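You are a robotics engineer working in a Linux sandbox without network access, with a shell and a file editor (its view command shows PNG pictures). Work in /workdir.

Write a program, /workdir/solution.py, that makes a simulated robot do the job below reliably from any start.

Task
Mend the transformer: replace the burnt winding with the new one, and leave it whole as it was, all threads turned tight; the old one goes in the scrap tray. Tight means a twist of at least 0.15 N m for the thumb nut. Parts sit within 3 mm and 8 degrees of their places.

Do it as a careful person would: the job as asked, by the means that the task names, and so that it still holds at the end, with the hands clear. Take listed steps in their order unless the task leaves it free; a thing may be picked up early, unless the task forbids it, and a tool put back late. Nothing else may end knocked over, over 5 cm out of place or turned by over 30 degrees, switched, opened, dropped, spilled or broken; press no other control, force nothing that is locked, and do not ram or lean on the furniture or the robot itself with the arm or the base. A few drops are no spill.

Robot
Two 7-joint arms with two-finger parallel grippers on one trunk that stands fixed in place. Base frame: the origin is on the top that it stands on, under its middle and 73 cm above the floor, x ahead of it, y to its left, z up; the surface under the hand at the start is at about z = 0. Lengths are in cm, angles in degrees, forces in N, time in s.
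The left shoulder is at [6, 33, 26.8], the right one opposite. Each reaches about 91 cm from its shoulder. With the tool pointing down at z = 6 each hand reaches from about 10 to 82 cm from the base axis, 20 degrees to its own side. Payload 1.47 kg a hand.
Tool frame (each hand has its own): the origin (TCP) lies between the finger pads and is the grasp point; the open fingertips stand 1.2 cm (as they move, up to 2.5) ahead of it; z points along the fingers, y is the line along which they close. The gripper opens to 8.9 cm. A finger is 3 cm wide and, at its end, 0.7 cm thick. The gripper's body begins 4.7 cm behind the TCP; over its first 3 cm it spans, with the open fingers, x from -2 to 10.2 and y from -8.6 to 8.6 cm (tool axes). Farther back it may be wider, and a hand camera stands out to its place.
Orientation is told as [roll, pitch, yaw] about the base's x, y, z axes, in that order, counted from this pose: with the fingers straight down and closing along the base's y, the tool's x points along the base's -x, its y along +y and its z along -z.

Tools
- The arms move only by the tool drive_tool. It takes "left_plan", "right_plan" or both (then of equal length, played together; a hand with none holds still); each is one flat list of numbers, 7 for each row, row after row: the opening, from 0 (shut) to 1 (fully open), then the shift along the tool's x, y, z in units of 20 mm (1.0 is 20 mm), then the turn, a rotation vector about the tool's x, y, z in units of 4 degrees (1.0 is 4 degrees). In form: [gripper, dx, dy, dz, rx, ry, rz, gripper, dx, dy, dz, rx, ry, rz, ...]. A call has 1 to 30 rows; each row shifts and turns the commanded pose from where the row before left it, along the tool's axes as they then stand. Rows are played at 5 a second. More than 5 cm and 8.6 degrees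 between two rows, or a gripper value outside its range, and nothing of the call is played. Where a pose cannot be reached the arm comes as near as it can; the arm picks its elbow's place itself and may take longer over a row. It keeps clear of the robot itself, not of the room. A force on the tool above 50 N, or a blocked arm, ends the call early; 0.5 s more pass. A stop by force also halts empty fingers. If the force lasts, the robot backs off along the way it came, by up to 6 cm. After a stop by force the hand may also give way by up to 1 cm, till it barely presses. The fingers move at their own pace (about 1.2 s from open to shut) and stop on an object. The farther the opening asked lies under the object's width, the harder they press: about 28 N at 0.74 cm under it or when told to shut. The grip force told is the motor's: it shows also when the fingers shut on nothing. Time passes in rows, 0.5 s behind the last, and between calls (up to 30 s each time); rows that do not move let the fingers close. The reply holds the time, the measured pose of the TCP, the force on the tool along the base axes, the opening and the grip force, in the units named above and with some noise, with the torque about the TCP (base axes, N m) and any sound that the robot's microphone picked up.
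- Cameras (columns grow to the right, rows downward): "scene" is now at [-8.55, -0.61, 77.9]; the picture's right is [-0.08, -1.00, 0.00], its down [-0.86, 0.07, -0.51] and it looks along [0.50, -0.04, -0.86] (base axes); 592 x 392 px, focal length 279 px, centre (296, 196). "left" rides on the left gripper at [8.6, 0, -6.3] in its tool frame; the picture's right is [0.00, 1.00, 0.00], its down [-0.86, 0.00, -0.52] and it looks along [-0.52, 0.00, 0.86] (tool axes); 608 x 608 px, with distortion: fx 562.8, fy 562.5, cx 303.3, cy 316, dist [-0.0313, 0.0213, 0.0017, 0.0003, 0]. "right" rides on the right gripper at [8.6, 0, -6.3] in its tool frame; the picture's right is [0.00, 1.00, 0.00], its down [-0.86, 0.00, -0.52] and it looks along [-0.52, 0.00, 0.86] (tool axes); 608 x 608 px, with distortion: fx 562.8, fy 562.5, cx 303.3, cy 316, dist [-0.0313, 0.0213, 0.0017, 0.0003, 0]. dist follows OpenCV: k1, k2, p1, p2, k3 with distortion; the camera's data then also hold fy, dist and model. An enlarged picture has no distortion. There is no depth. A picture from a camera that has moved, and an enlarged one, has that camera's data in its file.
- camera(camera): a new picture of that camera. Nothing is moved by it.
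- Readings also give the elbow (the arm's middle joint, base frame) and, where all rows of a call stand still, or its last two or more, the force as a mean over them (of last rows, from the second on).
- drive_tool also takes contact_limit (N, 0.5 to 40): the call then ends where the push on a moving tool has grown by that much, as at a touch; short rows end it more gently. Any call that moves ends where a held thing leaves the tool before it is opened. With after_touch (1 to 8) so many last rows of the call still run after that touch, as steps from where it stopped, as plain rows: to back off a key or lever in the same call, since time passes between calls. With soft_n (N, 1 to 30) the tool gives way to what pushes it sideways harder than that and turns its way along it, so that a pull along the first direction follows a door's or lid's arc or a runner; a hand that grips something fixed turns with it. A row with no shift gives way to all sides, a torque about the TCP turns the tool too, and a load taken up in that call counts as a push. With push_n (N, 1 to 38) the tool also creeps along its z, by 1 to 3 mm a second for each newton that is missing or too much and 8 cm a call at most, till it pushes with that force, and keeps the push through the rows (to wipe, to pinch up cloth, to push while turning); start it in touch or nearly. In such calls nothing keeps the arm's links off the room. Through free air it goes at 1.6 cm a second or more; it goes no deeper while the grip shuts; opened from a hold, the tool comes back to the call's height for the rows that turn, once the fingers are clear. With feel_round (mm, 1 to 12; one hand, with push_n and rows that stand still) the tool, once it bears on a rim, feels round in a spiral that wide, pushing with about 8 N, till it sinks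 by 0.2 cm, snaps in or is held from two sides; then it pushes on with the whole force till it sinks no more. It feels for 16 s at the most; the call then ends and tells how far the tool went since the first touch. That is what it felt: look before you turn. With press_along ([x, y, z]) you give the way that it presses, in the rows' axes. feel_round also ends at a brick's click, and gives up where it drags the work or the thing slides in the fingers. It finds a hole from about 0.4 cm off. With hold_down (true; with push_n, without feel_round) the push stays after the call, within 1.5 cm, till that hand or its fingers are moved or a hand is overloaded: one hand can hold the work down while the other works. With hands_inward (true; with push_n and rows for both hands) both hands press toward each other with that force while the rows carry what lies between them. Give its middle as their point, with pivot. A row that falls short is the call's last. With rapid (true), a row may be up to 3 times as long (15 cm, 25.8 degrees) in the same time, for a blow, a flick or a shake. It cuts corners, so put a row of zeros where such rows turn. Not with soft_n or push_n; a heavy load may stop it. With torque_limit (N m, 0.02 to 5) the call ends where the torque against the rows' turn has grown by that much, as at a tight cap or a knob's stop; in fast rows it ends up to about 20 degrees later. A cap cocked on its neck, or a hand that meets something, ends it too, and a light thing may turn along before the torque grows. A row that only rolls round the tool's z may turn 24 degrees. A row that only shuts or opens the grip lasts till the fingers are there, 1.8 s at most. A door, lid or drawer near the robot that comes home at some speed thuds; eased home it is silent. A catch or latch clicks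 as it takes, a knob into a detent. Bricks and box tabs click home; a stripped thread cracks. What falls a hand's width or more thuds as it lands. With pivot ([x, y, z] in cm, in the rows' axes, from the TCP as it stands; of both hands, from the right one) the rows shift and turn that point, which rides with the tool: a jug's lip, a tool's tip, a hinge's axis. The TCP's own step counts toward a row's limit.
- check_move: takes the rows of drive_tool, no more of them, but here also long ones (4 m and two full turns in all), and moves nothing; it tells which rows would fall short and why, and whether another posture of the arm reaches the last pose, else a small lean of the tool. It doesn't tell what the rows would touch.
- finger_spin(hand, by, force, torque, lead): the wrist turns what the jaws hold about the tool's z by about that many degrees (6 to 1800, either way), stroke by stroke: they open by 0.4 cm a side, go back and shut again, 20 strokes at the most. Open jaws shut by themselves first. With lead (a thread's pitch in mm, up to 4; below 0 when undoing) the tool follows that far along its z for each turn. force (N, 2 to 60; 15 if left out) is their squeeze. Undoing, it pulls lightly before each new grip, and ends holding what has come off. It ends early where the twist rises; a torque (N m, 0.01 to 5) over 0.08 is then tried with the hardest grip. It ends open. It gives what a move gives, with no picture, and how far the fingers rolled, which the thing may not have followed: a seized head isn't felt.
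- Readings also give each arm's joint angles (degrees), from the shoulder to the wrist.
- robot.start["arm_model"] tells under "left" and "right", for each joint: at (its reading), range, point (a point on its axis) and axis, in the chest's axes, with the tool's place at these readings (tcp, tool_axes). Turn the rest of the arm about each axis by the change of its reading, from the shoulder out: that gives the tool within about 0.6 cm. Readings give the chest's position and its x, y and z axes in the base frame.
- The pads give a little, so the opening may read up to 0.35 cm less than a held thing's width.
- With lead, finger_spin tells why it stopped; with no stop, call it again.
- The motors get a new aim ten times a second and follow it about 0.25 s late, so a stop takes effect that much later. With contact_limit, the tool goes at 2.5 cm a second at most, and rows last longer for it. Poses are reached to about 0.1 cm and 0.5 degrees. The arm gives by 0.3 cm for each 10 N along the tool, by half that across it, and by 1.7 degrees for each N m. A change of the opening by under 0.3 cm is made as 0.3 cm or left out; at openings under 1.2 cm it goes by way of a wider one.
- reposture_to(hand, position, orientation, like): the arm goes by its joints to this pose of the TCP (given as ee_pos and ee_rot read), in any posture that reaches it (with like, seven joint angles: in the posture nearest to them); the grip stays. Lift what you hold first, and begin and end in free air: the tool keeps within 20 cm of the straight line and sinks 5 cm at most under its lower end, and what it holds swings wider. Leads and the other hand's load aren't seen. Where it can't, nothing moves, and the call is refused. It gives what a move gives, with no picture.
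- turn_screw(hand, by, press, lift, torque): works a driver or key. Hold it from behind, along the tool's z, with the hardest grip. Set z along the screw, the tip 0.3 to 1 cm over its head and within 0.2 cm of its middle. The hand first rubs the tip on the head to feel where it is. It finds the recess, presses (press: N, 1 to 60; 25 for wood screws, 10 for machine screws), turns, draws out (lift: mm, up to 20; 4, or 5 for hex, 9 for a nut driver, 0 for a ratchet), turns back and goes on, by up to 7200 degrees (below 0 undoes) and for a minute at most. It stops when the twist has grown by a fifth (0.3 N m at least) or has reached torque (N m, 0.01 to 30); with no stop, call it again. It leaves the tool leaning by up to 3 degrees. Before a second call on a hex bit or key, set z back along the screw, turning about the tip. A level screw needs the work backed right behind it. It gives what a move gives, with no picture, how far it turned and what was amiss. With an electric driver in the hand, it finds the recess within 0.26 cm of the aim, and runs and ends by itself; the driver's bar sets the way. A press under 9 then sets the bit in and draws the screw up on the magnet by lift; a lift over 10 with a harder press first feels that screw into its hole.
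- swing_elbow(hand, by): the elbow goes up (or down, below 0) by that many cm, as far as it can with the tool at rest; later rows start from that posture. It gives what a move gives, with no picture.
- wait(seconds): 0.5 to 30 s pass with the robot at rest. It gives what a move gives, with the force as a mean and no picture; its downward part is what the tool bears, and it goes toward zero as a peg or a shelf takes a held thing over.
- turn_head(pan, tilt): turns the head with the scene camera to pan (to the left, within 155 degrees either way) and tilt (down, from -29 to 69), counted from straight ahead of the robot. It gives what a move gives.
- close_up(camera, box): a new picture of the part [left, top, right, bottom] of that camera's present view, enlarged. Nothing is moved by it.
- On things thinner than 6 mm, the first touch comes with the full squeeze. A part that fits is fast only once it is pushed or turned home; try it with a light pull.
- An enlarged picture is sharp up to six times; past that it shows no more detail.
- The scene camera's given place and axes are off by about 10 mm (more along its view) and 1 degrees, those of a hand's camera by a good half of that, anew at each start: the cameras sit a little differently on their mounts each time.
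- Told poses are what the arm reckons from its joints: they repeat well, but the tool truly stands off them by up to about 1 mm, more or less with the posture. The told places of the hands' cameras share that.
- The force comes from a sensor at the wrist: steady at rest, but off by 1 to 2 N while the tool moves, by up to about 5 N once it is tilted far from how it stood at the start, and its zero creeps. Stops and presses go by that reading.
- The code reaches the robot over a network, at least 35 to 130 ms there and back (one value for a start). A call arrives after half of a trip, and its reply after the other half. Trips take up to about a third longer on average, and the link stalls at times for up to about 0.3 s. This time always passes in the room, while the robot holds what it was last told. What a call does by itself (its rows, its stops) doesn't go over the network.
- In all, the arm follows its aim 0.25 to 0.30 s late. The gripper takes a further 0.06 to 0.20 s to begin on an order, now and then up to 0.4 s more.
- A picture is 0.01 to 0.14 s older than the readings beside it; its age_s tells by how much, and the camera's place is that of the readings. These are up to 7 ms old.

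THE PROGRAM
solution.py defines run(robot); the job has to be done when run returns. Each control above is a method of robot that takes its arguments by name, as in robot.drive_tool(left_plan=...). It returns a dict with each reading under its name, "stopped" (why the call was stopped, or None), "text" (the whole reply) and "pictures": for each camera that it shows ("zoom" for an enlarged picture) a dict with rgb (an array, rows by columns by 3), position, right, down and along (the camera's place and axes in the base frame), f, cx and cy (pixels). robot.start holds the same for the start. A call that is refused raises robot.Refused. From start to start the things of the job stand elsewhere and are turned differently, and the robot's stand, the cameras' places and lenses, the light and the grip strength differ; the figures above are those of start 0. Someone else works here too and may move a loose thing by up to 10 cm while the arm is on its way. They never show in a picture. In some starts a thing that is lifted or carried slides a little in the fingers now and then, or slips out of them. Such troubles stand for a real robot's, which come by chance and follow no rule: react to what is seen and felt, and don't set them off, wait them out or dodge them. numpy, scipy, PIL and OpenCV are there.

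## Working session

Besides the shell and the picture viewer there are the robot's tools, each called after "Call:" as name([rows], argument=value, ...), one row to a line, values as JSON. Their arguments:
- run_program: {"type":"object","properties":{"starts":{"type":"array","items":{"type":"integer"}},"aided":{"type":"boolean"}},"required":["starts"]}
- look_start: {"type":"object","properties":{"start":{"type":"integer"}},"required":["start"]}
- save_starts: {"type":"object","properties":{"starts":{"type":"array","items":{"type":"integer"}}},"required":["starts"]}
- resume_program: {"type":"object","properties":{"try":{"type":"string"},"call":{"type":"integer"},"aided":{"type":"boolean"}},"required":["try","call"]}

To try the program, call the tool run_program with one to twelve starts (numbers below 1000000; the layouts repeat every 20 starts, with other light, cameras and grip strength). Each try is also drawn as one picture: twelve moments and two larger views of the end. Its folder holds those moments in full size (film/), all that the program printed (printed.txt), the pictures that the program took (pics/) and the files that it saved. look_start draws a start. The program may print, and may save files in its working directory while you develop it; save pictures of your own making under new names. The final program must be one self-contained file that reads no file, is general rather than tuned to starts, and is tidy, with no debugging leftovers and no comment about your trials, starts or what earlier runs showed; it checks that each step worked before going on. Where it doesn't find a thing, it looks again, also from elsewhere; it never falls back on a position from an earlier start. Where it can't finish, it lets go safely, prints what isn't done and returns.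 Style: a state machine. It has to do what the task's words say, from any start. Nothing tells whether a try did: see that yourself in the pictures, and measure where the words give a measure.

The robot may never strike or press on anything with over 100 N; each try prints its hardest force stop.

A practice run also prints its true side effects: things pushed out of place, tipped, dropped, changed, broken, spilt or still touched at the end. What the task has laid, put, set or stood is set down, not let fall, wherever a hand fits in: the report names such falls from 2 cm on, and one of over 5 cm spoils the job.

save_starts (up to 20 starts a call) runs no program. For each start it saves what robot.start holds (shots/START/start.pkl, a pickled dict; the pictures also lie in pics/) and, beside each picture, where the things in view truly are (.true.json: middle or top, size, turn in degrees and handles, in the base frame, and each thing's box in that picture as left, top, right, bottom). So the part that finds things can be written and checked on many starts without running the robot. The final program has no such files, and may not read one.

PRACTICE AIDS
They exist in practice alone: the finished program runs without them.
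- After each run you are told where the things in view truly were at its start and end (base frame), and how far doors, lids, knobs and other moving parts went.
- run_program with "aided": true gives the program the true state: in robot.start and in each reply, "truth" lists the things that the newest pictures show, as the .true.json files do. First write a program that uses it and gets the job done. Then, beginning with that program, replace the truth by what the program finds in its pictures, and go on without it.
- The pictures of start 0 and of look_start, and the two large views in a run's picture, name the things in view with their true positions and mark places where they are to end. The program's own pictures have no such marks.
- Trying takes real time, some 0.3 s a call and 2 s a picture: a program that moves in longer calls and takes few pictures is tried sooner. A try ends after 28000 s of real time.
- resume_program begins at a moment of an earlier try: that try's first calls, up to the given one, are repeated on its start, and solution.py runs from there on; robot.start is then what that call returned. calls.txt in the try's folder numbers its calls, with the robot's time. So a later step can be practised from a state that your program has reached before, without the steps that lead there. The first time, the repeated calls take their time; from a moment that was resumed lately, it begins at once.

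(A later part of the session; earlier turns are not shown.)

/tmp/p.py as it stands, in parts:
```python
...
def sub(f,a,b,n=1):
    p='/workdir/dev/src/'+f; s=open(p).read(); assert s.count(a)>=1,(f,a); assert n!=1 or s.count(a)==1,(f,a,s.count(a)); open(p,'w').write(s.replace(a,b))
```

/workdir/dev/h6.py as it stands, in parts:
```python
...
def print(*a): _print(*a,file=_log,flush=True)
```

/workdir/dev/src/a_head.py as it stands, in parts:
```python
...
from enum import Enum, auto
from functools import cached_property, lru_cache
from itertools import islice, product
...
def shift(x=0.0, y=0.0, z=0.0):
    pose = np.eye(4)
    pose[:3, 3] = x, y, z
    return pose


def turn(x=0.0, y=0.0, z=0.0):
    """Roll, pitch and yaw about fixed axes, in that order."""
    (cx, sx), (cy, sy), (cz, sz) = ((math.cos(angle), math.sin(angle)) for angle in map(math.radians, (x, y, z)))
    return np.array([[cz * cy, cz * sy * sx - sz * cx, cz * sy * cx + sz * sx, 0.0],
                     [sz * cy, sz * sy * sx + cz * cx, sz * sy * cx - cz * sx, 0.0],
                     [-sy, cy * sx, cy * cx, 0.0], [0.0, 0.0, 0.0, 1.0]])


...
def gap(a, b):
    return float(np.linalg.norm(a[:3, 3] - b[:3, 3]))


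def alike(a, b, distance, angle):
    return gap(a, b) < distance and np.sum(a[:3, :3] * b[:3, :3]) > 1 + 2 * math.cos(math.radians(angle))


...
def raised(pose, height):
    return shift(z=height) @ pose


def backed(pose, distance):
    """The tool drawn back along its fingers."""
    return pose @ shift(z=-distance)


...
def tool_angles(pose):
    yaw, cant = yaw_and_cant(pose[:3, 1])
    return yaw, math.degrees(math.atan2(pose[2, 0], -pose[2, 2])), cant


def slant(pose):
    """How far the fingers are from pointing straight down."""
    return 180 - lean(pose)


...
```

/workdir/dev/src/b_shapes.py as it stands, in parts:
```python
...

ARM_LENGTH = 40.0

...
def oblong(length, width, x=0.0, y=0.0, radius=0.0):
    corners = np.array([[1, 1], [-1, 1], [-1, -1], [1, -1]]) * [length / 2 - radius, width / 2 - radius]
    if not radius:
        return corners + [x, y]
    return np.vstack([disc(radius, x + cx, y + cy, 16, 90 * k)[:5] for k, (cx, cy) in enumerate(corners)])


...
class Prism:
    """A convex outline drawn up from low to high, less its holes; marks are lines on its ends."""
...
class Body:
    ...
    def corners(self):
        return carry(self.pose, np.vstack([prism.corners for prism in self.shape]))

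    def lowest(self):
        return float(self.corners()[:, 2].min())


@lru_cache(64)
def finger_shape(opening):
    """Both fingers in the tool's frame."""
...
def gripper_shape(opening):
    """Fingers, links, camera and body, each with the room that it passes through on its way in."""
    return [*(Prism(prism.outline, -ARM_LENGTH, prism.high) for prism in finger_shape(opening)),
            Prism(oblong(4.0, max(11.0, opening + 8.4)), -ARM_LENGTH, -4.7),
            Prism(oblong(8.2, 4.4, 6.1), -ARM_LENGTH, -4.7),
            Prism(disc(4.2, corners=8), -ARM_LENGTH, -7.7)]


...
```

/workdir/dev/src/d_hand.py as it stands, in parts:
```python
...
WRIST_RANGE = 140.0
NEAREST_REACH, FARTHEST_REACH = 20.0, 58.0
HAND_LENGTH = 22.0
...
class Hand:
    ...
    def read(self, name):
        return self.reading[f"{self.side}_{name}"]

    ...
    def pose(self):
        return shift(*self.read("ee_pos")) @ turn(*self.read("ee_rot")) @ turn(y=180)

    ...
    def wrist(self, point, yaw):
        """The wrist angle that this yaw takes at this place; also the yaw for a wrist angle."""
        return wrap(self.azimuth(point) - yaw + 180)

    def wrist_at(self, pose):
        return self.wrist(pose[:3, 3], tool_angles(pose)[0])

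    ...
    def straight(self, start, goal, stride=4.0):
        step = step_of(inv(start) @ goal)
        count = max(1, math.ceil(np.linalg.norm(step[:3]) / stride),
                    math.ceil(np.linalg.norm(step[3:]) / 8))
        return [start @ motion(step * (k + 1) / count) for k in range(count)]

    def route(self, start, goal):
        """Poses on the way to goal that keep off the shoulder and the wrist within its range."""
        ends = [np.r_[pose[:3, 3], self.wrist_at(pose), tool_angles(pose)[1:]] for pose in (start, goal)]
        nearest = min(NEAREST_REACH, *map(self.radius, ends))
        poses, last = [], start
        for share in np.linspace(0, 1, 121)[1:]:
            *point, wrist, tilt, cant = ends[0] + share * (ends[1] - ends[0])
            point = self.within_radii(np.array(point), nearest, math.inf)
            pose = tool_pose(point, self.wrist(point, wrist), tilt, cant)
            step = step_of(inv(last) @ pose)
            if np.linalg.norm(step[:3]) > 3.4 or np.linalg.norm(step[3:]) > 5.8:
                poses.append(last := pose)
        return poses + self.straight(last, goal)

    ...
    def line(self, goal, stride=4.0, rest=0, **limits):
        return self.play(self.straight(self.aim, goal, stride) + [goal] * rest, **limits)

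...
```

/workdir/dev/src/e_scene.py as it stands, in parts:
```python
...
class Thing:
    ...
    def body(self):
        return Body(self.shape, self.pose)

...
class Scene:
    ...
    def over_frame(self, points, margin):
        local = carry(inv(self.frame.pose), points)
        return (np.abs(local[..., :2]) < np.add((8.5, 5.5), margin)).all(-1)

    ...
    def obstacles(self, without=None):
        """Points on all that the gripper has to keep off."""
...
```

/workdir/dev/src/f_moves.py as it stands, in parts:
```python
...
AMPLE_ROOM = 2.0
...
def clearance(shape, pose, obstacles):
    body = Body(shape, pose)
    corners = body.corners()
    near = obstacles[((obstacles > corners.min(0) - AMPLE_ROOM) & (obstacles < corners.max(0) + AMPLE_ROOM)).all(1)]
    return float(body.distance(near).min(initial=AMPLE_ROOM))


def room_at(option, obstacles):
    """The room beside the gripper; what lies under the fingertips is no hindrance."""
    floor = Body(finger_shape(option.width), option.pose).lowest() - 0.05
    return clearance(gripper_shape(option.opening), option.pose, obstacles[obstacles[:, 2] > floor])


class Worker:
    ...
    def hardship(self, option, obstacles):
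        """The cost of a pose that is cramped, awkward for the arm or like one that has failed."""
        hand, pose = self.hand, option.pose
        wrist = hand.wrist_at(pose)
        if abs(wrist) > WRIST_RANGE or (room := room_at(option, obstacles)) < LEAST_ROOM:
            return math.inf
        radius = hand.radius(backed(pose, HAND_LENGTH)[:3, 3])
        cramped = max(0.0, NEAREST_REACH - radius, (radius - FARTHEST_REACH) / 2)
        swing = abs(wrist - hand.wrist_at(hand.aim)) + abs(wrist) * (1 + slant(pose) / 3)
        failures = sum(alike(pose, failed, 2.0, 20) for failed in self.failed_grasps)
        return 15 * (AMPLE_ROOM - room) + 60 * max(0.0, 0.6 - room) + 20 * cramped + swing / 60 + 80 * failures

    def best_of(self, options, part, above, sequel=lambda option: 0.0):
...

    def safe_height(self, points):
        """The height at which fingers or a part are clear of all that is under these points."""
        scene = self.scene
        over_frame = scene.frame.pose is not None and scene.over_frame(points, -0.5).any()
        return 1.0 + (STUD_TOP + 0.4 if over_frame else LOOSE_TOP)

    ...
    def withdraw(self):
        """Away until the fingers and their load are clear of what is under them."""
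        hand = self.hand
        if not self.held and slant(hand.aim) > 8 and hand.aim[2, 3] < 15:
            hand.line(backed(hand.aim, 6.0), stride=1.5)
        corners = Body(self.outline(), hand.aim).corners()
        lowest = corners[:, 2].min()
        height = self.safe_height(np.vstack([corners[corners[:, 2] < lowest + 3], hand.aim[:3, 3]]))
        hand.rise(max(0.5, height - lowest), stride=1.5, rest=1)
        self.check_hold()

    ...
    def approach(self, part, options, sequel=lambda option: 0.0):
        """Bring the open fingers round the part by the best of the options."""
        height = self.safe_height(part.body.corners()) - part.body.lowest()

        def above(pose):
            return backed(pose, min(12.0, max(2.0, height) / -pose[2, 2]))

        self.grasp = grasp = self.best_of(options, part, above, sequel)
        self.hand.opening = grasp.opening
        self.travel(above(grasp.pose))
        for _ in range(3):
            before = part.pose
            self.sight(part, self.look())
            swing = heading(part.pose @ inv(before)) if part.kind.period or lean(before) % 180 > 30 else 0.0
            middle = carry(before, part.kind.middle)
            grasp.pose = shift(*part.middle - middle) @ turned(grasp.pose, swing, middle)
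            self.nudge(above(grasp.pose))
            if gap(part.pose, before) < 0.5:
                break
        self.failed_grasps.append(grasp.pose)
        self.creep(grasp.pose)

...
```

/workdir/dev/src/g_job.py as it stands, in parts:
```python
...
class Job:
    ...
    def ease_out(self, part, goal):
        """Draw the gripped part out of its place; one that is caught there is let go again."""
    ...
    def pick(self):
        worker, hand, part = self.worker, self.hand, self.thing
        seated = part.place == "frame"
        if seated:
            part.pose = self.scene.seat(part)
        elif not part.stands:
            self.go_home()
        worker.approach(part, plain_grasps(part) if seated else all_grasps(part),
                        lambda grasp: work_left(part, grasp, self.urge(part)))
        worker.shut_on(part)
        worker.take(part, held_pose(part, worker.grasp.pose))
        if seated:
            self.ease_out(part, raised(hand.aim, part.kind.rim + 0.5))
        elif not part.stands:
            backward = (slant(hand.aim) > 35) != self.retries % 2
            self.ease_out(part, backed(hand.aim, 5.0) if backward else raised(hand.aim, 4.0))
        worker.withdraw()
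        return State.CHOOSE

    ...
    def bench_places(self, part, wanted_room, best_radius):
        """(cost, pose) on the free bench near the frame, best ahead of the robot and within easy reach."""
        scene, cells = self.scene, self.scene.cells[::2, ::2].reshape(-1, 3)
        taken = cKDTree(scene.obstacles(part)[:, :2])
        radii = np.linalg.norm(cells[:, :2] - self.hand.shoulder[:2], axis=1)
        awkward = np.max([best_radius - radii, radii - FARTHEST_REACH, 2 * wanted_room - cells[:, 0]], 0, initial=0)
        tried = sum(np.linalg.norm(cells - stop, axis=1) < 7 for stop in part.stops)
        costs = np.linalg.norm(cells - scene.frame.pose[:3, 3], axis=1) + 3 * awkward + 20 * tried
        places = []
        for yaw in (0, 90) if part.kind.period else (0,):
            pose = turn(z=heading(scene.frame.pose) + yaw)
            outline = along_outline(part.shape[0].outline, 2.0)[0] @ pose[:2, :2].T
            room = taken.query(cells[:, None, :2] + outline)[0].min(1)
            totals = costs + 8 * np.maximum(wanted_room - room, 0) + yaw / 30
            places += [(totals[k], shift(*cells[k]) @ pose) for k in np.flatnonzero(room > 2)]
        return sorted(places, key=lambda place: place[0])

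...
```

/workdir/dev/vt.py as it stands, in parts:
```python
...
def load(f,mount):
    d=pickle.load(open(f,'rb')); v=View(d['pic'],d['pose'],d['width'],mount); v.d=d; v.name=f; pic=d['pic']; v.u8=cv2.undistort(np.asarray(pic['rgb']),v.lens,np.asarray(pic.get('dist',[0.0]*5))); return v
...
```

```bash
cd /workdir; sed -n '715,722p;756,762p;674,681p' runs/037_start99/log.txt | sed -E 's/ M=\[[^]]*\]//; s/like: \[[^]]*\]//' | cut -c1-330; cat /tmp/h.py
```

```text
== pick second thumb nut call=533 real=940
534 D {right: 1} t=1153.5 p=[37.26,-30.54,37.03] r=[0.1,8.0,-55.1] F=[0.1,0.3,0.1] w=8.88 g=0.1 J=[44,-34,-31,119,-9,94,-107] hardest press of base, trunk or arm so far: 53 N | stops so far: 3
535 D {right: 1} t=1154.3 p=[35.9,-30.74,36.99] r=[0.1,8.0,-55.2] F=[0.2,0.3,0.2] w=8.88 g=0.0 J=[44,-37,-30,121,-10,94,-106] hardest press of base, trunk or arm so far: 53 N | stops so far: 3
536 reposture_to {hand: right, position: [26.0, -16.0, 36.0], orientation: [0.0, 12.000000000000004, -90.0], } t=1156.0 p=[25.97,-15.97,35.99] r=[0.1,12.0,-90.1] F=[0.3,0.2,0.7] w=8.88 g=0.1 J=[32,-48,0,136,10,86,-58] hardest press of base, trunk or arm so far: 53 N | stops so far: 3
537 check_move {right: 30}  right hand would fall short: row 19 (row 19: joint 2, 4 at its end (1 is at the shoulder); short by 0.8 cm and 3.0 degrees; another posture of the arm reaches the last pose)
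538 check_move {right: 21}  every row is in reach
   # best 1.9s [39.01,-32.96,2.64] [-145.83,-0.00,-0.00] w 2.55 play 1.3 cost 26 wrist -34 room 2.00
539 D {right: 19} t=1163.3 p=[39.01,-32.93,7.2] r=[0.0,0.0,-145.7] F=[0.5,-0.2,0.5] w=3.89 g=0.0 J=[7,-9,-8,157,-2,33,-32] hardest press of base, trunk or arm so far: 53 N | stops so far: 3
== pick second thumb nut call=565 real=983
566 D {right: 1} t=1216.2 p=[43.78,-38.27,36.99] r=[-0.1,7.9,-66.7] F=[0.5,0.1,0.2] w=8.88 g=0.0 J=[26,-18,-31,108,-2,91,-117] hardest press of base, trunk or arm so far: 53 N | stops so far: 3
567 D {right: 3} t=1217.4 p=[35.71,-37.14,36.99] r=[0.0,7.9,-66.7] F=[0.4,-0.2,0.7] w=8.88 g=0.0 J=[23,-34,-25,121,-6,94,-111] hardest press of base, trunk or arm so far: 53 N | stops so far: 3
568 reposture_to {hand: right, position: [26.0, -16.0, 36.0], orientation: [0.0, 12.000000000000004, -90.0], } t=1219.2 p=[25.97,-15.99,35.96] r=[-0.1,11.9,-89.8] F=[0.3,0.1,0.5] w=8.88 g=0.0 J=[32,-48,0,136,10,86,-59] hardest press of base, trunk or arm so far: 53 N | stops so far: 3
569 check_move {right: 30}  right hand would fall short: row 17, 18, 19, 20, 21, 22, 23, 24, 25, 26, 27, 28, 29 (row 17: joint 2, 4 at its end (1 is at the shoulder); short by 1.1 cm and 5.0 degrees; another posture of the arm reaches the last pose)
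570 check_move {right: 22}  every row is in reach
   # best 1.9s [45.01,-40.98,2.64] [-173.73,-0.00,0.00] w 2.55 play 1.3 cost 26 wrist -18 room 2.00
571 D {right: 20} t=1226.7 p=[44.97,-41.02,7.27] r=[-0.2,0.0,-174.1] F=[0.5,-0.1,0.4] w=3.81 g=0.0 J=[-3,2,-9,143,1,34,-18] hardest press of base, trunk or arm so far: 53 N | stops so far: 3
== pick second thumb nut call=597 real=1026
598 D {right: 1} t=1281.2 p=[45.41,-32.49,37.01] r=[0.3,8.1,-57.8] F=[0.8,0.4,0.4] w=8.88 g=0.1 J=[29,-14,-28,106,1,90,-120] hardest press of base, trunk or arm so far: 53 N | stops so far: 3
599 D {right: 3} t=1282.4 p=[36.01,-32.63,36.95] r=[0.3,8.0,-57.8] F=[0.8,-0.1,0.4] w=8.88 g=0.1 J=[26,-33,-22,121,-4,93,-114] hardest press of base, trunk or arm so far: 53 N | stops so far: 3
600 reposture_to {hand: right, position: [26.0, -16.0, 36.0], orientation: [0.0, 12.000000000000004, -90.0], } t=1284.2 p=[25.96,-15.95,35.96] r=[0.1,11.9,-90.0] F=[0.4,0.5,0.5] w=8.88 g=0.1 J=[32,-48,0,136,10,86,-59] hardest press of base, trunk or arm so far: 53 N | stops so far: 3
601 check_move {right: 21}  every row is in reach
   # best 1.8s [50.94,-35.04,2.64] [-133.73,-0.00,0.00] w 2.55 play 1.3 cost 26 wrist -49 room 2.00
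602 D {right: 19} t=1291.4 p=[50.86,-35.02,7.21] r=[-0.2,0.0,-133.7] F=[0.5,-0.1,0.4] w=3.89 g=0.0 J=[10,11,-13,132,4,37,-52] hardest press of base, trunk or arm so far: 53 N | stops so far: 3
exec(open('/workdir/dev/vt.py').read())
ims=[]
for f in sys.argv[1:]:
    st=pickle.load(open(f,'rb')); H=st['heights'].astype(float)
    im=cv2.applyColorMap((np.clip(H/28,0,1)**0.5*255).astype(np.uint8)[::-1,::-1].copy(),cv2.COLORMAP_VIRIDIS)[...,::-1]
    im=cv2.resize(im,None,fx=5,fy=5,interpolation=cv2.INTER_NEAREST).copy()
    P=lambda x,y:(int((54.5-y)*5),int((74.5-x)*5))
    for x in range(-20,75,10): cv2.putText(im,str(x),P(x,54),0,0.35,(255,0,0))
    for y in range(-70,55,10): cv2.putText(im,str(y),P(-24,y),0,0.35,(255,0,0))
    for n,place,pose,*_ in st['things']:
        if pose is not None and place in('loose','tray'): cv2.circle(im,P(*pose[:2,3]),5,(255,255,255),1)
    ims.append(im)
show(ims,2)
```

```bash
cd /workdir; cat > /tmp/fk.py <<'E'
import pickle,numpy as np
from scipy.spatial.transform import Rotation as R
np.set_printoptions(precision=1,suppress=True,linewidth=160)
M=pickle.load(open('/workdir/shots/0/start.pkl','rb'))['arm_model']['right']
def fk(J):
    T=np.eye(4); pts=[]
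    for p,ax,at,a in zip(M['point'],M['axis'],M['at'],J):
        p=np.array(p,float); ax=np.array(ax,float)
        pts.append((T[:3,:3]@p+T[:3,3]+[0,0,26.8],T[:3,:3]@ax))
        D=np.eye(4); D[:3,:3]=R.from_rotvec(ax*(a-at),degrees=True).as_matrix(); D[:3,3]=p-D[:3,:3]@p
        T=T@D
    tcp=T[:3,:3]@np.array(M['tcp'])+T[:3,3]+[0,0,26.8]
    axes=T[:3,:3]@np.array(M['tool_axes']).T
    return pts,tcp,axes
if __name__=='__main__':
    for J in ([109,54,-34,122,22,-38,26],[109,53,-36,124,16,-40,28],[104,50,-31,125,17,-42,23],[46,-51,25,181,25,50,-21],[57,43,20,84,-16,56,-29]):
        pts,tcp,axes=fk(J); print(J,'tcp',tcp)
        for k,(p,a) in enumerate(pts): 
            if k>=3: print('  ',k+1,p,'tool frame',axes.T@(p-tcp),'axis',np.round(axes.T@a,2))
E
python3 /tmp/fk.py; python3 /tmp/h.py runs/037_start99/s0213_pick.pkl runs/037_start99/s0565_pick.pkl; grep -rhn 'r=\[[-0-9.]*,\(4[4-9]\|5[0-9]\|6[0-9]\)\.[0-9],' runs/02[89]*/log.txt runs/03[0-7]*/log.txt | grep contact_limit | grep -v leant | sed -E 's/ M=\[[^]]*\]//; s/ F=\[[^]]*\]//' | cut -c1-150 | head -40
```

```text
[109, 54, -34, 122, 22, -38, 26] tcp [28.8 26.4  4.8]
   4 [ 0.2 -7.2 40.5] tool frame [  8.3  -0.8 -56.1] axis [-0.7 -0.7 -0.2]
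   5 [15.5  5.2 11.5] tool frame [ -6.8   3.3 -24.7] axis [-0.6  0.3  0.8]
   6 [15.5  5.2 11.5] tool frame [ -6.8   3.3 -24.7] axis [-0.4 -0.9 -0. ]
   7 [20.6 16.4 12.5] tool frame [  0.   0. -15.] axis [ 0. -0.  1.]
[109, 53, -36, 124, 16, -40, 28] tcp [28.8 26.1  5.7]
   4 [ 0.5 -7.5 41. ] tool frame [  8.7  -2.2 -55.7] axis [-0.6 -0.8 -0.2]
   5 [16.8  4.3 12.2] tool frame [ -6.7   3.6 -24.7] axis [-0.6  0.3  0.8]
   6 [16.8  4.3 12.2] tool frame [ -6.7   3.6 -24.7] axis [-0.5 -0.9 -0. ]
   7 [21.  15.8 13.2] tool frame [  0.   0. -15.] axis [ 0. -0.  1.]
[104, 50, -31, 125, 17, -42, 23] tcp [29.4 25.5  6. ]
   4 [ 2.5 -7.8 42.2] tool frame [  9.9  -1.7 -55.1] axis [-0.6 -0.8 -0.2]
   5 [16.9  3.8 12.3] tool frame [ -7.    3.  -24.7] axis [-0.6  0.3  0.7]
   6 [16.9  3.8 12.3] tool frame [ -7.    3.  -24.7] axis [-0.4 -0.9 -0. ]
   7 [21.6 15.1 13.5] tool frame [  0.   0. -15.] axis [ 0. -0.  1.]
[46, -51, 25, 181, 25, 50, -21] tcp [ 15.3 -16.1   7.7]
   4 [ -9.3 -45.7  48.9] tool frame [-37.  -10.7 -41.3] axis [ 0.1 -0.9  0.3]
   5 [  9.9 -21.4  32.3] tool frame [ -7.1  -2.7 -24.7] axis [0.7 0.3 0.6]
   6 [  9.9 -21.4  32.3] tool frame [ -7.1  -2.7 -24.7] axis [ 0.4 -0.9 -0. ]
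   7 [ 15.2 -16.   22.6] tool frame [  0.   0. -15.] axis [ 0. -0.  1.]
[57, 43, 20, 84, -16, 56, -29] tcp [25.5 27.   7.1]
   4 [ 17.3 -12.2  44.9] tool frame [-34.1 -21.3 -37.7] axis [ 0.6 -0.8 -0.2]
   5 [24.4 19.6 31.8] tool frame [ -6.6  -3.7 -24.7] axis [0.7 0.4 0.6]
   6 [24.4 19.6 31.8] tool frame [ -6.6  -3.7 -24.7] axis [ 0.5 -0.9 -0. ]
   7 [25.6 27.1 22.1] tool frame [  0.   0. -15.] axis [ 0. -0.  1.]
458:386 D {right: 19, contact_limit: 6} t=608.6 p=[22.78,31.65,2.57] r=[0.2,59.9,-103.1] w=3.86 g=0.0 J=[105,47,-30,105,168,28,-147] 
460:388 D {right: 11, contact_limit: 7} t=612.8 p=[22.78,31.55,6.54] r=[0.2,59.9,-103.0] w=2.61 g=28.3 J=[105,41,-31,106,164,24,-146] 
766:626 D {right: 14, contact_limit: 6} t=1075.2 p=[47.41,-38.61,2.99] r=[0.1,45.2,165.3] w=3.82 g=0.1 J=[127,-48,-126,160,30,-69,-37] 
768:628 D {right: 13, contact_limit: 7} t=1079.5 p=[44.1,-37.71,6.46] r=[0.1,45.2,165.3] w=0.0 g=14.4 J=[121,-39,-116,168,36,-67,-34] stopped in row 1
210:182 D {right: 19, contact_limit: 6} t=312.6 p=[14.81,12.33,2.63] r=[-0.2,60.0,-71.3] w=3.88 g=0.1 J=[89,21,-23,147,130,56,-162] 
339:279 D {right: 19, contact_limit: 6} t=512.2 p=[43.89,-22.27,2.65] r=[-0.4,60.0,147.8] w=3.84 g=0.1 J=[66,19,-26,150,-98,49,168] 
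341:281 D {right: 13, contact_limit: 7} t=516.8 p=[40.21,-20.01,5.13] r=[-0.4,60.0,147.8] w=2.6 g=28.1 J=[71,11,-22,154,-89,55,162] 
393:320 D {right: 14, contact_limit: 3} t=591.6 p=[47.73,-30.28,2.85] r=[-0.5,60.0,149.7] w=2.6 g=28.7 J=[7,16,14,153,-123,56,167] stopped in row 14 (
188:159 D {right: 19, contact_limit: 6} t=265.3 p=[21.15,10.4,2.72] r=[0.1,59.8,-86.0] w=3.84 g=0.1 J=[94,21,-32,149,141,56,-161] 
190:161 D {right: 13, contact_limit: 7} t=269.8 p=[21.39,6.16,5.17] r=[0.1,59.8,-86.1] w=2.55 g=28.0 J=[92,10,-36,157,134,53,-163] 
201:171 D {right: 19, contact_limit: 6} t=305.8 p=[10.01,8.98,2.65] r=[-0.3,60.0,-55.8] w=3.84 g=0.1 J=[91,20,-26,150,114,62,-163] 
203:173 D {right: 13, contact_limit: 7} t=310.5 p=[12.46,5.44,5.19] r=[-0.2,60.0,-55.6] w=2.55 g=25.2 J=[87,12,-30,155,104,60,-161] 
253:211 D {right: 14, contact_limit: 3} t=382.8 p=[55.93,-19.34,2.64] r=[0.0,59.9,-164.9] w=2.6 g=25.3 J=[-36,34,46,139,-175,43,151] stopped in row 13
357:306 D {right: 19, contact_limit: 6} t=474.2 p=[45.65,-18.79,2.73] r=[0.4,60.3,168.5] w=3.88 g=0.1 J=[62,18,-24,152,-125,48,173] 
359:308 D {right: 13, contact_limit: 7} t=478.8 p=[41.41,-18.0,5.14] r=[0.7,59.7,169.3] w=2.52 g=25.0 J=[65,7,-21,159,-117,50,166] 
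411:347 D {right: 14, contact_limit: 3} t=549.9 p=[49.79,-25.16,2.78] r=[-0.5,60.1,179.6] w=2.52 g=24.9 J=[14,46,6,154,18,-81,3] stopped in row 13 (ri
832:642 D {right: 19, contact_limit: 6} t=1058.4 p=[50.21,-26.9,2.65] r=[0.3,60.0,164.6] w=7.38 g=0.0 J=[133,-35,-120,154,-144,70,147] 
834:644 D {right: 10, contact_limit: 7} t=1062.9 p=[50.23,-26.92,6.65] r=[0.3,60.0,164.6] w=6.19 g=24.5 J=[124,-25,-108,155,-138,61,147] 
63:47 D {right: 14, contact_limit: 3} t=666.5 p=[22.79,25.78,2.97] r=[0.2,58.6,-105.0] w=2.52 g=25.0 J=[33,43,40,118,-170,31,144] stopped in row 13 (r
324:270 D {right: 19, contact_limit: 6} t=454.9 p=[47.74,-22.53,2.65] r=[0.7,60.0,162.9] w=3.88 g=0.0 J=[61,20,-29,150,-124,45,174] 
326:272 D {right: 13, contact_limit: 7} t=459.5 p=[43.65,-21.15,5.07] r=[0.6,60.0,162.4] w=2.6 g=28.2 J=[65,10,-27,157,-115,49,166] 
380:314 D {right: 14, contact_limit: 3} t=530.9 p=[51.74,-28.9,2.65] r=[0.4,60.2,-180.0] w=2.52 g=27.5 J=[-6,48,16,152,10,-81,-9] stopped in row 13 (r
616:484 D {right: 14, contact_limit: 3} t=765.5 p=[38.34,-37.81,2.68] r=[0.2,58.5,120.5] w=6.2 g=26.9 J=[-15,14,37,159,-95,66,168] stopped in row 14 (
656:515 D {right: 14, contact_limit: 3} t=822.6 p=[44.14,-49.41,3.12] r=[-0.3,61.7,119.8] w=6.2 g=27.0 J=[-22,17,19,153,-118,61,166] stopped in row 13
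310:253 D {right: 19, contact_limit: 6} t=460.3 p=[51.71,-31.47,2.64] r=[0.2,59.9,-151.6] w=3.85 g=0.0 J=[90,-87,-112,156,14,-41,-108] 
312:255 D {right: 13, contact_limit: 7} t=465.2 p=[48.02,-33.57,5.14] r=[0.1,60.0,-151.6] w=2.55 g=28.0 J=[80,-80,-109,164,15,-36,-107] 
353:287 D {right: 13, contact_limit: 6} t=530.5 p=[51.39,-44.91,2.89] r=[0.0,45.0,166.2] w=3.85 g=0.1 J=[123,-41,-134,153,21,-53,-36] 
355:289 D {right: 13, contact_limit: 7} t=535.2 p=[48.01,-43.98,6.39] r=[0.0,45.0,166.2] w=2.52 g=28.2 J=[116,-30,-125,163,22,-51,-32] 
293:248 D {right: 18, contact_limit: 6} t=445.6 p=[47.71,-24.32,2.87] r=[1.1,59.9,153.3] w=3.83 g=0.1 J=[31,18,0,149,-113,54,165] 
295:250 D {right: 10, contact_limit: 7} t=449.6 p=[47.78,-24.27,6.87] r=[1.1,59.9,153.3] w=2.51 g=26.9 J=[30,9,0,151,-109,51,158] 
347:289 D {right: 14, contact_limit: 3} t=523.5 p=[49.96,-32.3,3.18] r=[-0.2,60.7,149.6] w=2.51 g=26.9 J=[83,62,-47,156,35,-36,57] stopped in row 14 (
515:438 D {right: 19, contact_limit: 6} t=770.2 p=[14.98,7.27,2.62] r=[0.1,60.0,-72.6] w=3.83 g=0.1 J=[95,18,-33,156,129,60,-165] 
517:440 D {right: 13, contact_limit: 7} t=774.8 p=[16.22,3.17,5.14] r=[0.1,60.0,-72.6] w=2.61 g=27.1 J=[92,7,-38,162,120,56,-165] 
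568:479 D {right: 14, contact_limit: 3} t=849.0 p=[9.86,13.78,2.68] r=[-0.3,59.2,-60.5] w=2.51 g=26.8 J=[124,32,-51,145,127,69,-151] stopped in row 13
```

View /tmp/z.png

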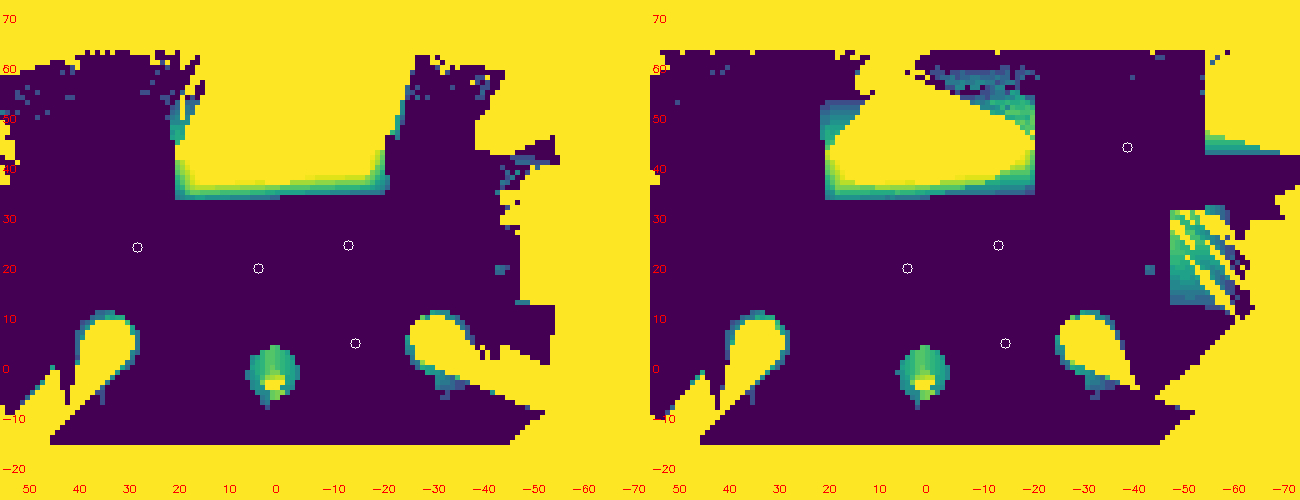

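```bash
cd /workdir; cat /tmp/p.py
python3 - <<'E'
exec(open('/tmp/p.py').read())
sub('d_hand',"""            if np.linalg.norm(step[:3]) > 3.4 or np.linalg.norm(step[3:]) > 5.8:
                poses.append(last := pose)
""","""            if np.linalg.norm(step[:3]) > 3.0 or np.linalg.norm(step[3:]) > 5.8:
                poses += self.straight(last, last := pose)
""")
sub('d_hand',"NEAREST_REACH, FARTHEST_REACH = 20.0, 58.0","NEAREST_REACH, FARTHEST_REACH = 21.5, 58.0")
sub('b_shapes',"ARM_LENGTH = 40.0","ARM_LENGTH = 30.0")
sub('b_shapes','''    """Fingers, links, camera and body, each with the room that it passes through on its way in."""''','''    """Fingers, links, camera and body, each drawn out as far as the wrist."""''')
sub('b_shapes','''@lru_cache(64)
def gripper_corners''','''WRIST = [Prism(oblong(12.0, 16.0, -6.0), -ARM_LENGTH, -21.0)]      # where it may hang under a hand that lies flat


@lru_cache(64)
def gripper_corners''')
sub('f_moves',"""    return clearance(gripper_shape(option.opening), option.pose, obstacles[obstacles[:, 2] > floor])
""","""    shape = gripper_shape(option.opening) + WRIST * (slant(option.pose) > 35)
    return clearance(shape, option.pose, obstacles[obstacles[:, 2] > floor])
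""")
sub('f_moves',"""        radius = hand.radius(backed(pose, HAND_LENGTH)[:3, 3])
        cramped = max(0.0, NEAREST_REACH - radius, (radius - FARTHEST_REACH) / 2)
        swing = abs(wrist - hand.wrist_at(hand.aim)) + abs(wrist) * (1 + slant(pose) / 3)
        failures = sum(alike(pose, failed, 2.0, 20) for failed in self.failed_grasps)
        return 15 * (AMPLE_ROOM - room) + 60 * max(0.0, 0.6 - room) + 20 * cramped + swing / 60 + 80 * failures
""","""        flange = backed(pose, HAND_LENGTH)
        radius = hand.radius(flange[:3, 3])
        cramped = max(0.0, NEAREST_REACH - radius, (radius - FARTHEST_REACH) / 4)
        swing = abs(wrist - hand.wrist_at(hand.aim)) + abs(wrist) * (1 + slant(pose) / 3)
        failures = sum(2 * alike(pose, failed, 2.0, 20) + (gap(flange, backed(failed, HAND_LENGTH)) < 2.5)
                       for failed in self.failed_grasps)
        return 15 * (AMPLE_ROOM - room) + 60 * max(0.0, 0.6 - room) + 40 * cramped + swing / 60 + 40 * failures
""")
sub('f_moves','''    def safe_height(self, points):''','''    def drawn_off(self, pose, height):
        """The way out for open fingers: back along them at the frame, elsewhere as steeply up as they can."""
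        steep = pose if self.scene.over_frame(pose[:3, 3], 1.0) else pose @ turn(y=-tool_angles(pose)[1])
        return shift(*steep[:3, 2] * max(-12.0, height / steep[2, 2])) @ pose

    def safe_height(self, points):''')
sub('f_moves',"""            hand.line(backed(hand.aim, 6.0), stride=1.5)
""","""            hand.line(self.drawn_off(hand.aim, 3.5), stride=1.5)
""")
sub('f_moves',"""        height = self.safe_height(part.body.corners()) - part.body.lowest()

        def above(pose):
            return backed(pose, min(12.0, max(2.0, height) / -pose[2, 2]))

""","""        above = partial(self.drawn_off, height=max(2.0, self.safe_height(part.body.corners()) - part.body.lowest()))
""")
sub('a_head',"from functools import cached_property, lru_cache","from functools import cached_property, lru_cache, partial")
sub('g_job',"""            self.ease_out(part, backed(hand.aim, 5.0) if backward else raised(hand.aim, 4.0))
""","""            self.ease_out(part, worker.drawn_off(hand.aim, 3.0) if backward else raised(hand.aim, 4.0))
""")
sub('g_job',"np.linalg.norm(cells - stop, axis=1) < 7 for stop","np.linalg.norm(cells - stop, axis=1) < 10 for stop")
sub('g_job',"+ 3 * awkward + 20 * tried","+ 3 * awkward + 30 * tried")
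E
grep -n 'ARM_LENGTH\|NEAREST_REACH' dev/src/*.py; cat dev/src/c_sight.py
```

```text
import re
def sub(f,a,b,n=1):
    p='/workdir/dev/src/'+f; s=open(p).read(); assert s.count(a)>=1,(f,a); assert n!=1 or s.count(a)==1,(f,a,s.count(a)); open(p,'w').write(s.replace(a,b))
dev/src/b_shapes.py:3:ARM_LENGTH = 40.0
dev/src/b_shapes.py:133:    return [*(Prism(prism.outline, -ARM_LENGTH, prism.high) for prism in finger_shape(opening)),
dev/src/b_shapes.py:134:            Prism(oblong(4.0, max(11.0, opening + 8.4)), -ARM_LENGTH, -4.7),
dev/src/b_shapes.py:135:            Prism(oblong(8.2, 4.4, 6.1), -ARM_LENGTH, -4.7),
dev/src/b_shapes.py:136:            Prism(disc(4.2, corners=8), -ARM_LENGTH, -7.7)]
dev/src/d_hand.py:5:NEAREST_REACH, FARTHEST_REACH = 20.0, 58.0
dev/src/d_hand.py:70:        nearest = min(NEAREST_REACH, *map(self.radius, ends))
dev/src/f_moves.py:170:        cramped = max(0.0, NEAREST_REACH - radius, (radius - FARTHEST_REACH) / 2)
# ---------------------------------------------------------------- pictures

DIRECTIONS = 12
FAINT_EDGE = 0.006
FEWEST_POINTS = 25
# The least and the most warmth, greenness and lightness of each colour, counted from the bench's.
COLOURS = {
    "bench": ((-0.09, -0.03, -1.3), (0.09, 0.03, 0.7)),
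    "brown": ((0.7, -0.18, -9.0), (1.9, 0.14, 0.15)),
    "red": ((0.55, -9.0, -9.0), (9.0, -0.15, 9.0)),
    "brass": ((0.7, 0.12, -9.0), (9.0, 9.0, 9.0)),
    "cream": ((0.35, 0.005, -0.9), (1.1, 0.22, 9.0)),
    "silver": ((0.23, -0.06, -0.9), (0.55, 0.04, 9.0)),
    "grey": ((0.17, -0.09, -1.8), (0.7, 0.02, 0.15)),
    "sooty": ((0.3, -0.2, -9.0), (1.3, 0.05, -0.1)),
}
GLINTING = ("brass", "cream", "silver")


def sample(image, pixels):
    flat = np.asarray(pixels, np.float32).reshape(-1, 2)
    grid = np.resize(flat, (len(flat) // 256 + 1, 256, 2))
    values = cv2.remap(image, grid, None, cv2.INTER_LINEAR).reshape(-1, *image.shape[2:])
    return values[:len(flat)].reshape(np.shape(pixels)[:-1] + image.shape[2:])


def patches(mask, width, length):
    """How well the mask forms a patch of about that size, in pixels, with little of it round about."""
    small = cv2.resize(mask, None, fx=0.25, fy=0.25, interpolation=cv2.INTER_AREA)
    inner, outer = (cv2.GaussianBlur(small, (0, 0), spread) for spread in (width / 20, math.sqrt(width * length) / 5))
    return cv2.resize(cv2.GaussianBlur(np.maximum(inner - 2 * outer, 0), (0, 0), length / 25), mask.shape[::-1])


def commonest_tint(views):
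    tints = np.vstack([view.tint[::6, ::6].reshape(-1, 3) for view in views])
    tint = np.median(tints, 0)
    for radius in (0.2, 0.1, 0.05):
        apart = np.linalg.norm(tints[:, :2] - tint[:2], axis=1)
        tint = np.median(tints[apart <= max(radius, apart.min())], 0)
    return tint


@dataclass
class Mount:
    """How the hand camera truly sits, relative to its told place, and how it sees the bench."""
    pose: np.ndarray = field(default_factory=lambda: np.eye(4))
    bench: np.ndarray = field(default_factory=lambda: np.zeros(3))


class View:
    """A picture from the hand camera, freed of distortion, with the tool's pose at the time."""

    def __init__(self, picture, tool, opening, mount):
        self.lens = np.array([[picture["f"], 0, picture["cx"]],
                              [0, picture.get("fy", picture["f"]), picture["cy"]], [0, 0, 1]])
        rgb = cv2.undistort(np.asarray(picture["rgb"]), self.lens, np.asarray(picture.get("dist", [0.0] * 5)))
        rgb = cv2.GaussianBlur(rgb.astype(np.float32) / 255, (0, 0), 0.9)
        self.size = np.array(rgb.shape[1::-1])
        self.told = shift(*picture["position"])
        axes = np.c_[picture["right"], picture["down"], picture["along"]]
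        self.told[:3, :3] = Rotation.from_matrix(axes).as_matrix()
        self.tool, self.mount, self.slack = tool, mount, Mount()
        self.fingers = Body(finger_shape(opening), tool)
        tone = np.sqrt(rgb + 0.02)
        grey = tone.mean(2, keepdims=True)
        tone = grey + 2.0 * (tone - grey)
        self.slopes = [cv2.Sobel(tone, -1, *order, scale=1 / 8) for order in ((1, 0), (0, 1))]
        red, green, blue = np.moveaxis(np.log(rgb + 0.03), 2, 0)
        self.tint = np.dstack([red - blue, green - (red + blue) / 2, (red + green + blue) / 3])
        self.glare = rgb.min(2) > 0.92
        self.masks, self.edge_maps = {}, {}

    @property
    def camera(self):
        return self.told @ self.mount.pose @ self.slack.pose

    def project(self, points):
        local = carry(inv(self.camera), points)
        return local[..., :2] / np.maximum(local[..., 2:], 1e-3) * np.diag(self.lens)[:2] + self.lens[:2, 2]

    def rays(self, pixels):
        flat = (np.asarray(pixels, float) - self.lens[:2, 2]) / np.diag(self.lens)[:2]
        return np.concatenate([flat, np.ones_like(flat[..., :1])], -1) @ self.camera[:3, :3].T

    def at_height(self, pixels, height):
        eye, rays = self.camera[:3, 3], self.rays(pixels)
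        return eye + rays * (height - eye[2]) / np.minimum(rays[..., 2:], -0.05)

    def scale(self, point):
        """Pixels to the cm at that point."""
        return self.lens[0, 0] / np.linalg.norm(point - self.camera[:3, 3])

    def within(self, pixels, border=6):
        return ((pixels > border) & (pixels < self.size - 1 - border)).all(-1)

    def shows(self, points, bodies, margin=-0.02):
        """Which points are in the picture and hidden neither by the bodies nor by the fingers."""
        shown = self.within(self.project(points))
        for body, grown in [(self.fingers, 0.08)] + [(body, margin) for body in bodies]:
            back = inv(body.pose)
            eye = carry(back, self.camera[:3, 3])
            rays = carry(back, points) - eye
            for prism in body.shape:
                shown[shown] = prism.hit(eye, rays[shown], grown) > 1
        return shown

    def mask(self, colour):
        if colour not in self.masks:
            low, high = (np.add(bound, self.mount.bench) for bound in COLOURS[colour])
            mask = ((self.tint > low) & (self.tint < high)).all(2)
            self.masks[colour] = mask | self.glare if colour in GLINTING else mask
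        return self.masks[colour].astype(np.float32)

    def cover(self, prism, pose):
        """The pixels that the prism covers, with a small margin."""
        hull = cv2.convexHull(np.clip(self.project(carry(pose, prism.corners)), -1e4, 1e4).astype(np.int32))
        image = cv2.fillConvexPoly(np.zeros(self.glare.shape, np.uint8), hull, 1)
        return cv2.polylines(image, [hull], True, 1, 7) > 0

    def unexplained(self, colour, bodies):
        """Where the picture has that colour although neither the fingers nor the bodies account for it."""
        mask = self.mask(colour)
        for prism in self.fingers.shape:
            mask[self.cover(prism, self.tool)] = 0
        for body in bodies:
            for prism in body.shape:
                if prism.colour:
                    mask[self.cover(prism, body.pose) & (self.mask(prism.colour) > 0)] = 0
        return mask

    def likeness(self, body, others):
        """The share of the body's visible faces that has the colour it should."""
        corners = np.clip(self.project(body.corners()), 0, self.size)
        low, high = corners.min(0), corners.max(0)
        pixels = np.mgrid[low[0]:high[0]:40j, low[1]:high[1]:40j].reshape(2, -1).T
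        back = inv(body.pose)
        eye, rays = carry(back, self.camera[:3, 3]), self.rays(pixels) @ back[:3, :3].T
        depths = np.array([prism.hit(eye, rays, -0.08) for prism in body.shape])
        met = np.isfinite(depths.min(0))
        met[met] = self.shows(carry(body.pose, eye + rays[met] * depths.min(0)[met, None]), others, 0.1)
        colours = np.array([prism.colour or "" for prism in body.shape])[depths.argmin(0)]
        shares = [sample(self.mask(colour), pixels[met & (colours == colour)])
                  for colour in set(colours[met]) - {""}]
        return float(np.concatenate(shares).mean()) if shares else 0.0

    def strength(self, pixels, normals):
        """How steeply the colour changes along the normals."""
        across, down = (sample(slope, pixels) for slope in self.slopes)
        nx, ny = normals[..., :1], normals[..., 1:]
        steep = np.linalg.norm(across * nx + down * ny, axis=-1)
        return np.maximum(steep - 0.7 * np.linalg.norm(down * nx - across * ny, axis=-1), 0)

    def edge_map(self, slop):
        """For each direction and each slop-th pixel, how clearly an edge runs that way close by."""
        if slop not in self.edge_maps:
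            across, down = self.slopes
            xx, xy, yy = (across ** 2).sum(2), (across * down).sum(2), (down ** 2).sum(2)
            power = np.hypot(xx - yy, 2 * xy)
            clear = power / (power + (2 * FAINT_EDGE) ** 2)
            direction = np.arctan2(2 * xy, xx - yy)
            around = cv2.getStructuringElement(cv2.MORPH_ELLIPSE, (2 * slop + 1,) * 2)
            maps = (clear * np.maximum(np.cos(direction - 2 * math.pi * k / DIRECTIONS), 0) ** 6
                    for k in range(DIRECTIONS))
            self.edge_maps[slop] = np.array(
                [cv2.blur(cv2.dilate(one, around), (slop + 1,) * 2)[::slop, ::slop].copy() for one in maps])
        return self.edge_maps[slop]


class Trace:
    """The edges of a body that a view should show, and where it does show them."""

    def __init__(self, body, view, others):
        self.body, self.view = body, view
        eye = carry(inv(body.pose), view.camera[:3, 3])
        edges = [(*prism.edges(eye), prism.weight) for prism in body.shape if prism.weight]
        points, directions = (np.vstack([edge[k] for edge in edges]) for k in (0, 1))
        weights = np.concatenate([np.full(len(edge[0]), edge[2]) for edge in edges])
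        shown = view.shows(carry(body.pose, points), [body, *others])
        self.points, self.directions, self.weights = points[shown], directions[shown], weights[shown]

    def __len__(self):
        return len(self.points)

    def pixels(self):
        start = self.view.project(carry(self.body.pose, self.points))
        run = self.view.project(carry(self.body.pose, self.points + 0.01 * self.directions)) - start
        return start, run[:, ::-1] * [1, -1] / np.maximum(np.linalg.norm(run, axis=1), 1e-6)[:, None]

    def search(self, spread):
        """For each point, the distance in pixels to the likeliest edge nearby, and its clearness."""
        pixels, normals = self.pixels()
        steps = np.arange(-math.ceil(2 * spread) - 2, math.ceil(2 * spread) + 3.0)
        line = pixels[:, None] + steps[:, None] * normals[:, None]
        beside = normals[:, None, ::-1] * [1.5, -1.5]
        profile = np.mean([self.view.strength(line + k * beside, normals[:, None]) for k in (-1, 0, 1)], 0)
        before, here, after = profile[:, :-2], profile[:, 1:-1], profile[:, 2:]
        offsets = steps[1:-1] + np.clip(0.5 * (after - before) / (2 * here - before - after + 1e-9), -0.5, 0.5)
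        clear = (here >= before) * (here > after) * here ** 2 / (here ** 2 + FAINT_EDGE ** 2)
        merit = clear * np.exp(-0.5 * (offsets / spread) ** 2)
        best = np.arange(len(merit)), merit.argmax(1)
        return offsets[best], merit[best] * self.weights

    def gradients(self):
        """How the edge points move, in pixels along their normals, with the body and with the camera."""
        _, normals = self.pixels()
        relative = inv(self.view.camera) @ self.body.pose
        local = carry(relative, self.points)
        scaled = normals * self.view.lens[0, 0] / local[:, 2:]
        by_camera = np.c_[scaled, -np.sum(scaled * local[:, :2], 1) / local[:, 2]]
        by_body = by_camera @ relative[:3, :3]
        return (np.c_[by_body, np.radians(np.cross(self.points, by_body))],
                -np.c_[by_camera, np.radians(np.cross(local, by_camera))])

    def scores(self, edges, slop, radius):
        """How well the trace lies on the edge map for each shift within radius, in steps of slop pixels."""
        pixels, normals = (part[::1 + len(self) // 250] for part in self.pixels())
        weights = self.weights[::1 + len(self) // 250]
        steps = np.arange(-radius, radius + 1)
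        bins = np.round(np.arctan2(normals[:, 1], normals[:, 0]) * DIRECTIONS / math.pi).astype(int) % DIRECTIONS
        columns, rows = (np.clip(np.round(pixels[:, k, None] / slop).astype(int) + steps, 0, edges.shape[2 - k] - 1)
                         for k in (0, 1))
        found = edges[bins[:, None, None], rows[:, :, None], columns[:, None, :]]
        return np.tensordot((weights / weights.sum()).astype(np.float32), found, 1)

    def support(self):
        """The share of the trace that lies on edges, with all directions counting alike."""
        _, normals = self.pixels()
        found, sought = (np.linalg.det(normals.T * weights @ normals + 0.01 * np.eye(2))
                         for weights in (self.search(1.5)[1], self.weights))
        return math.sqrt(found / sought)


def adjust(traces, freedom, spreads=(4, 3, 2, 1.5, 1.2, 1.0)):
    """Move bodies and mounts until the traces lie on the pictures' edges.

    freedom lists (body or mount, how far it may plausibly be off in six directions, the axes of these).
    """
    slots = {id(item): slice(6 * k, 6 * k + 6) for k, (item, _, _) in enumerate(freedom)}
    stiffness = np.zeros((6 * len(freedom),) * 2)
    for item, leeway, axes in freedom:
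        local = inv(axes) @ item.pose
        to_axes = np.kron(np.eye(2), local[:3, :3])
        to_axes[:3, 3:] = np.radians(np.cross(local[:3, 3], local[:3, :3].T).T)
        stiffness[slots[id(item)], slots[id(item)]] = to_axes.T / np.maximum(leeway, 1e-3) ** 2 @ to_axes
    moved = np.zeros(len(stiffness))
    for spread in spreads:
        matrix, pull = stiffness.copy(), -stiffness @ moved
        for trace in filter(len, traces):
            offsets, merit = trace.search(spread)
            by_body, by_camera = trace.gradients()
            rates = np.zeros((len(trace), len(moved)))
            for item, part in ((trace.body, by_body), (trace.view.mount, by_camera), (trace.view.slack, by_camera)):
                if id(item) in slots:
                    rates[:, slots[id(item)]] = part
            weighted = rates.T * merit * 0.15
            matrix += weighted @ rates
            pull += weighted @ offsets
        step = np.linalg.solve(matrix, pull)
        moved += step
        for item, _, _ in freedom:
            item.pose = item.pose @ motion(step[slots[id(item)]])


def rating(body, views, others):
    """How well the pictures bear the body out, in edges and in colour, from 0 to 1."""
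    traces = [trace for view in views if len(trace := Trace(body, view, others)) >= FEWEST_POINTS]
    merits = [trace.support() * min(1.0, trace.view.likeness(body, others) / 0.6) for trace in traces]
    return float(np.average(merits, weights=list(map(len, traces)))) if traces else 0.0


def evidence(body, views, others):
    """The edges of the body that the pictures show, less those that they fail to show."""
    traces = filter(len, (Trace(body, view, others) for view in views))
    return sum(np.sum(trace.search(1.5)[1] - 0.35 * trace.weights) for trace in traces)


def matches(shape, guesses, reach, views, others=(), rise=0.0, masks=None):
    """The guessed poses, each shifted by up to reach and rise to suit the edges (on the masks), the best first."""
    middle = Body(shape, guesses[0]).corners().mean(0)
    scale = max(view.scale(middle) for view in views)
    slop = 4 if masks or reach * scale > 40 else 2
    counts = [math.floor(span * scale / slop) for span in (reach, reach, rise)]
    offsets = np.mgrid[tuple(slice(-count, count + 1) for count in counts)].reshape(3, -1).T * slop / scale
    shifts = [(view.project(middle + offsets) - view.project(middle)) / slop for view in views]
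    radius = math.ceil(np.abs(shifts).max())
    maps = [view.edge_map(slop) for view in views]
    if masks:
        maps = [edges * (0.3 + 0.7 * cv2.dilate(masks[view], np.ones((11, 11)))[::slop, ::slop])
                for view, edges in zip(views, maps)]
    found = []
    for guess in guesses:
        total, points = np.zeros(len(offsets)), FEWEST_POINTS
        for view, edges, moved in zip(views, maps, shifts):
            if len(trace := Trace(Body(shape, guess), view, others)):
                total += len(trace) * sample(trace.scores(edges, slop, radius), moved + radius)
                points += len(trace)
        found.append((total.max() / points, shift(*offsets[total.argmax()]) @ guess))
    return [pose for _, pose in sorted(found, key=lambda pair: -pair[0])]


def fit(shape, pose, views, others, leeway, axes=None):
    """The pose close by at which the pictures show the shape, and its rating."""
    body = Body(shape, pose)
    for spreads in ((6, 4, 3, 2), (2, 1.5, 1.2, 1.0)):
        pivot = shift(*body.pose[:3, 3]) if axes is None else axes
        adjust([Trace(body, view, others) for view in views], [(body, leeway, pivot)], spreads)
    return body.pose, rating(body, views, others)


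def find_near(shape, guesses, reach, views, others, leeway, axes=None):
    """The pose within reach of one of the guesses at which the pictures show the shape, and its rating."""
    return fit(shape, matches(shape, guesses, reach, views, others)[0], views, others, leeway, axes)

Traceback (most recent call last):
  File "<stdin>", line 2, in <module>
  File "<string>", line 3, in sub
FileNotFoundError: [Errno 2] No such file or directory: '/workdir/dev/src/d_hand'
```

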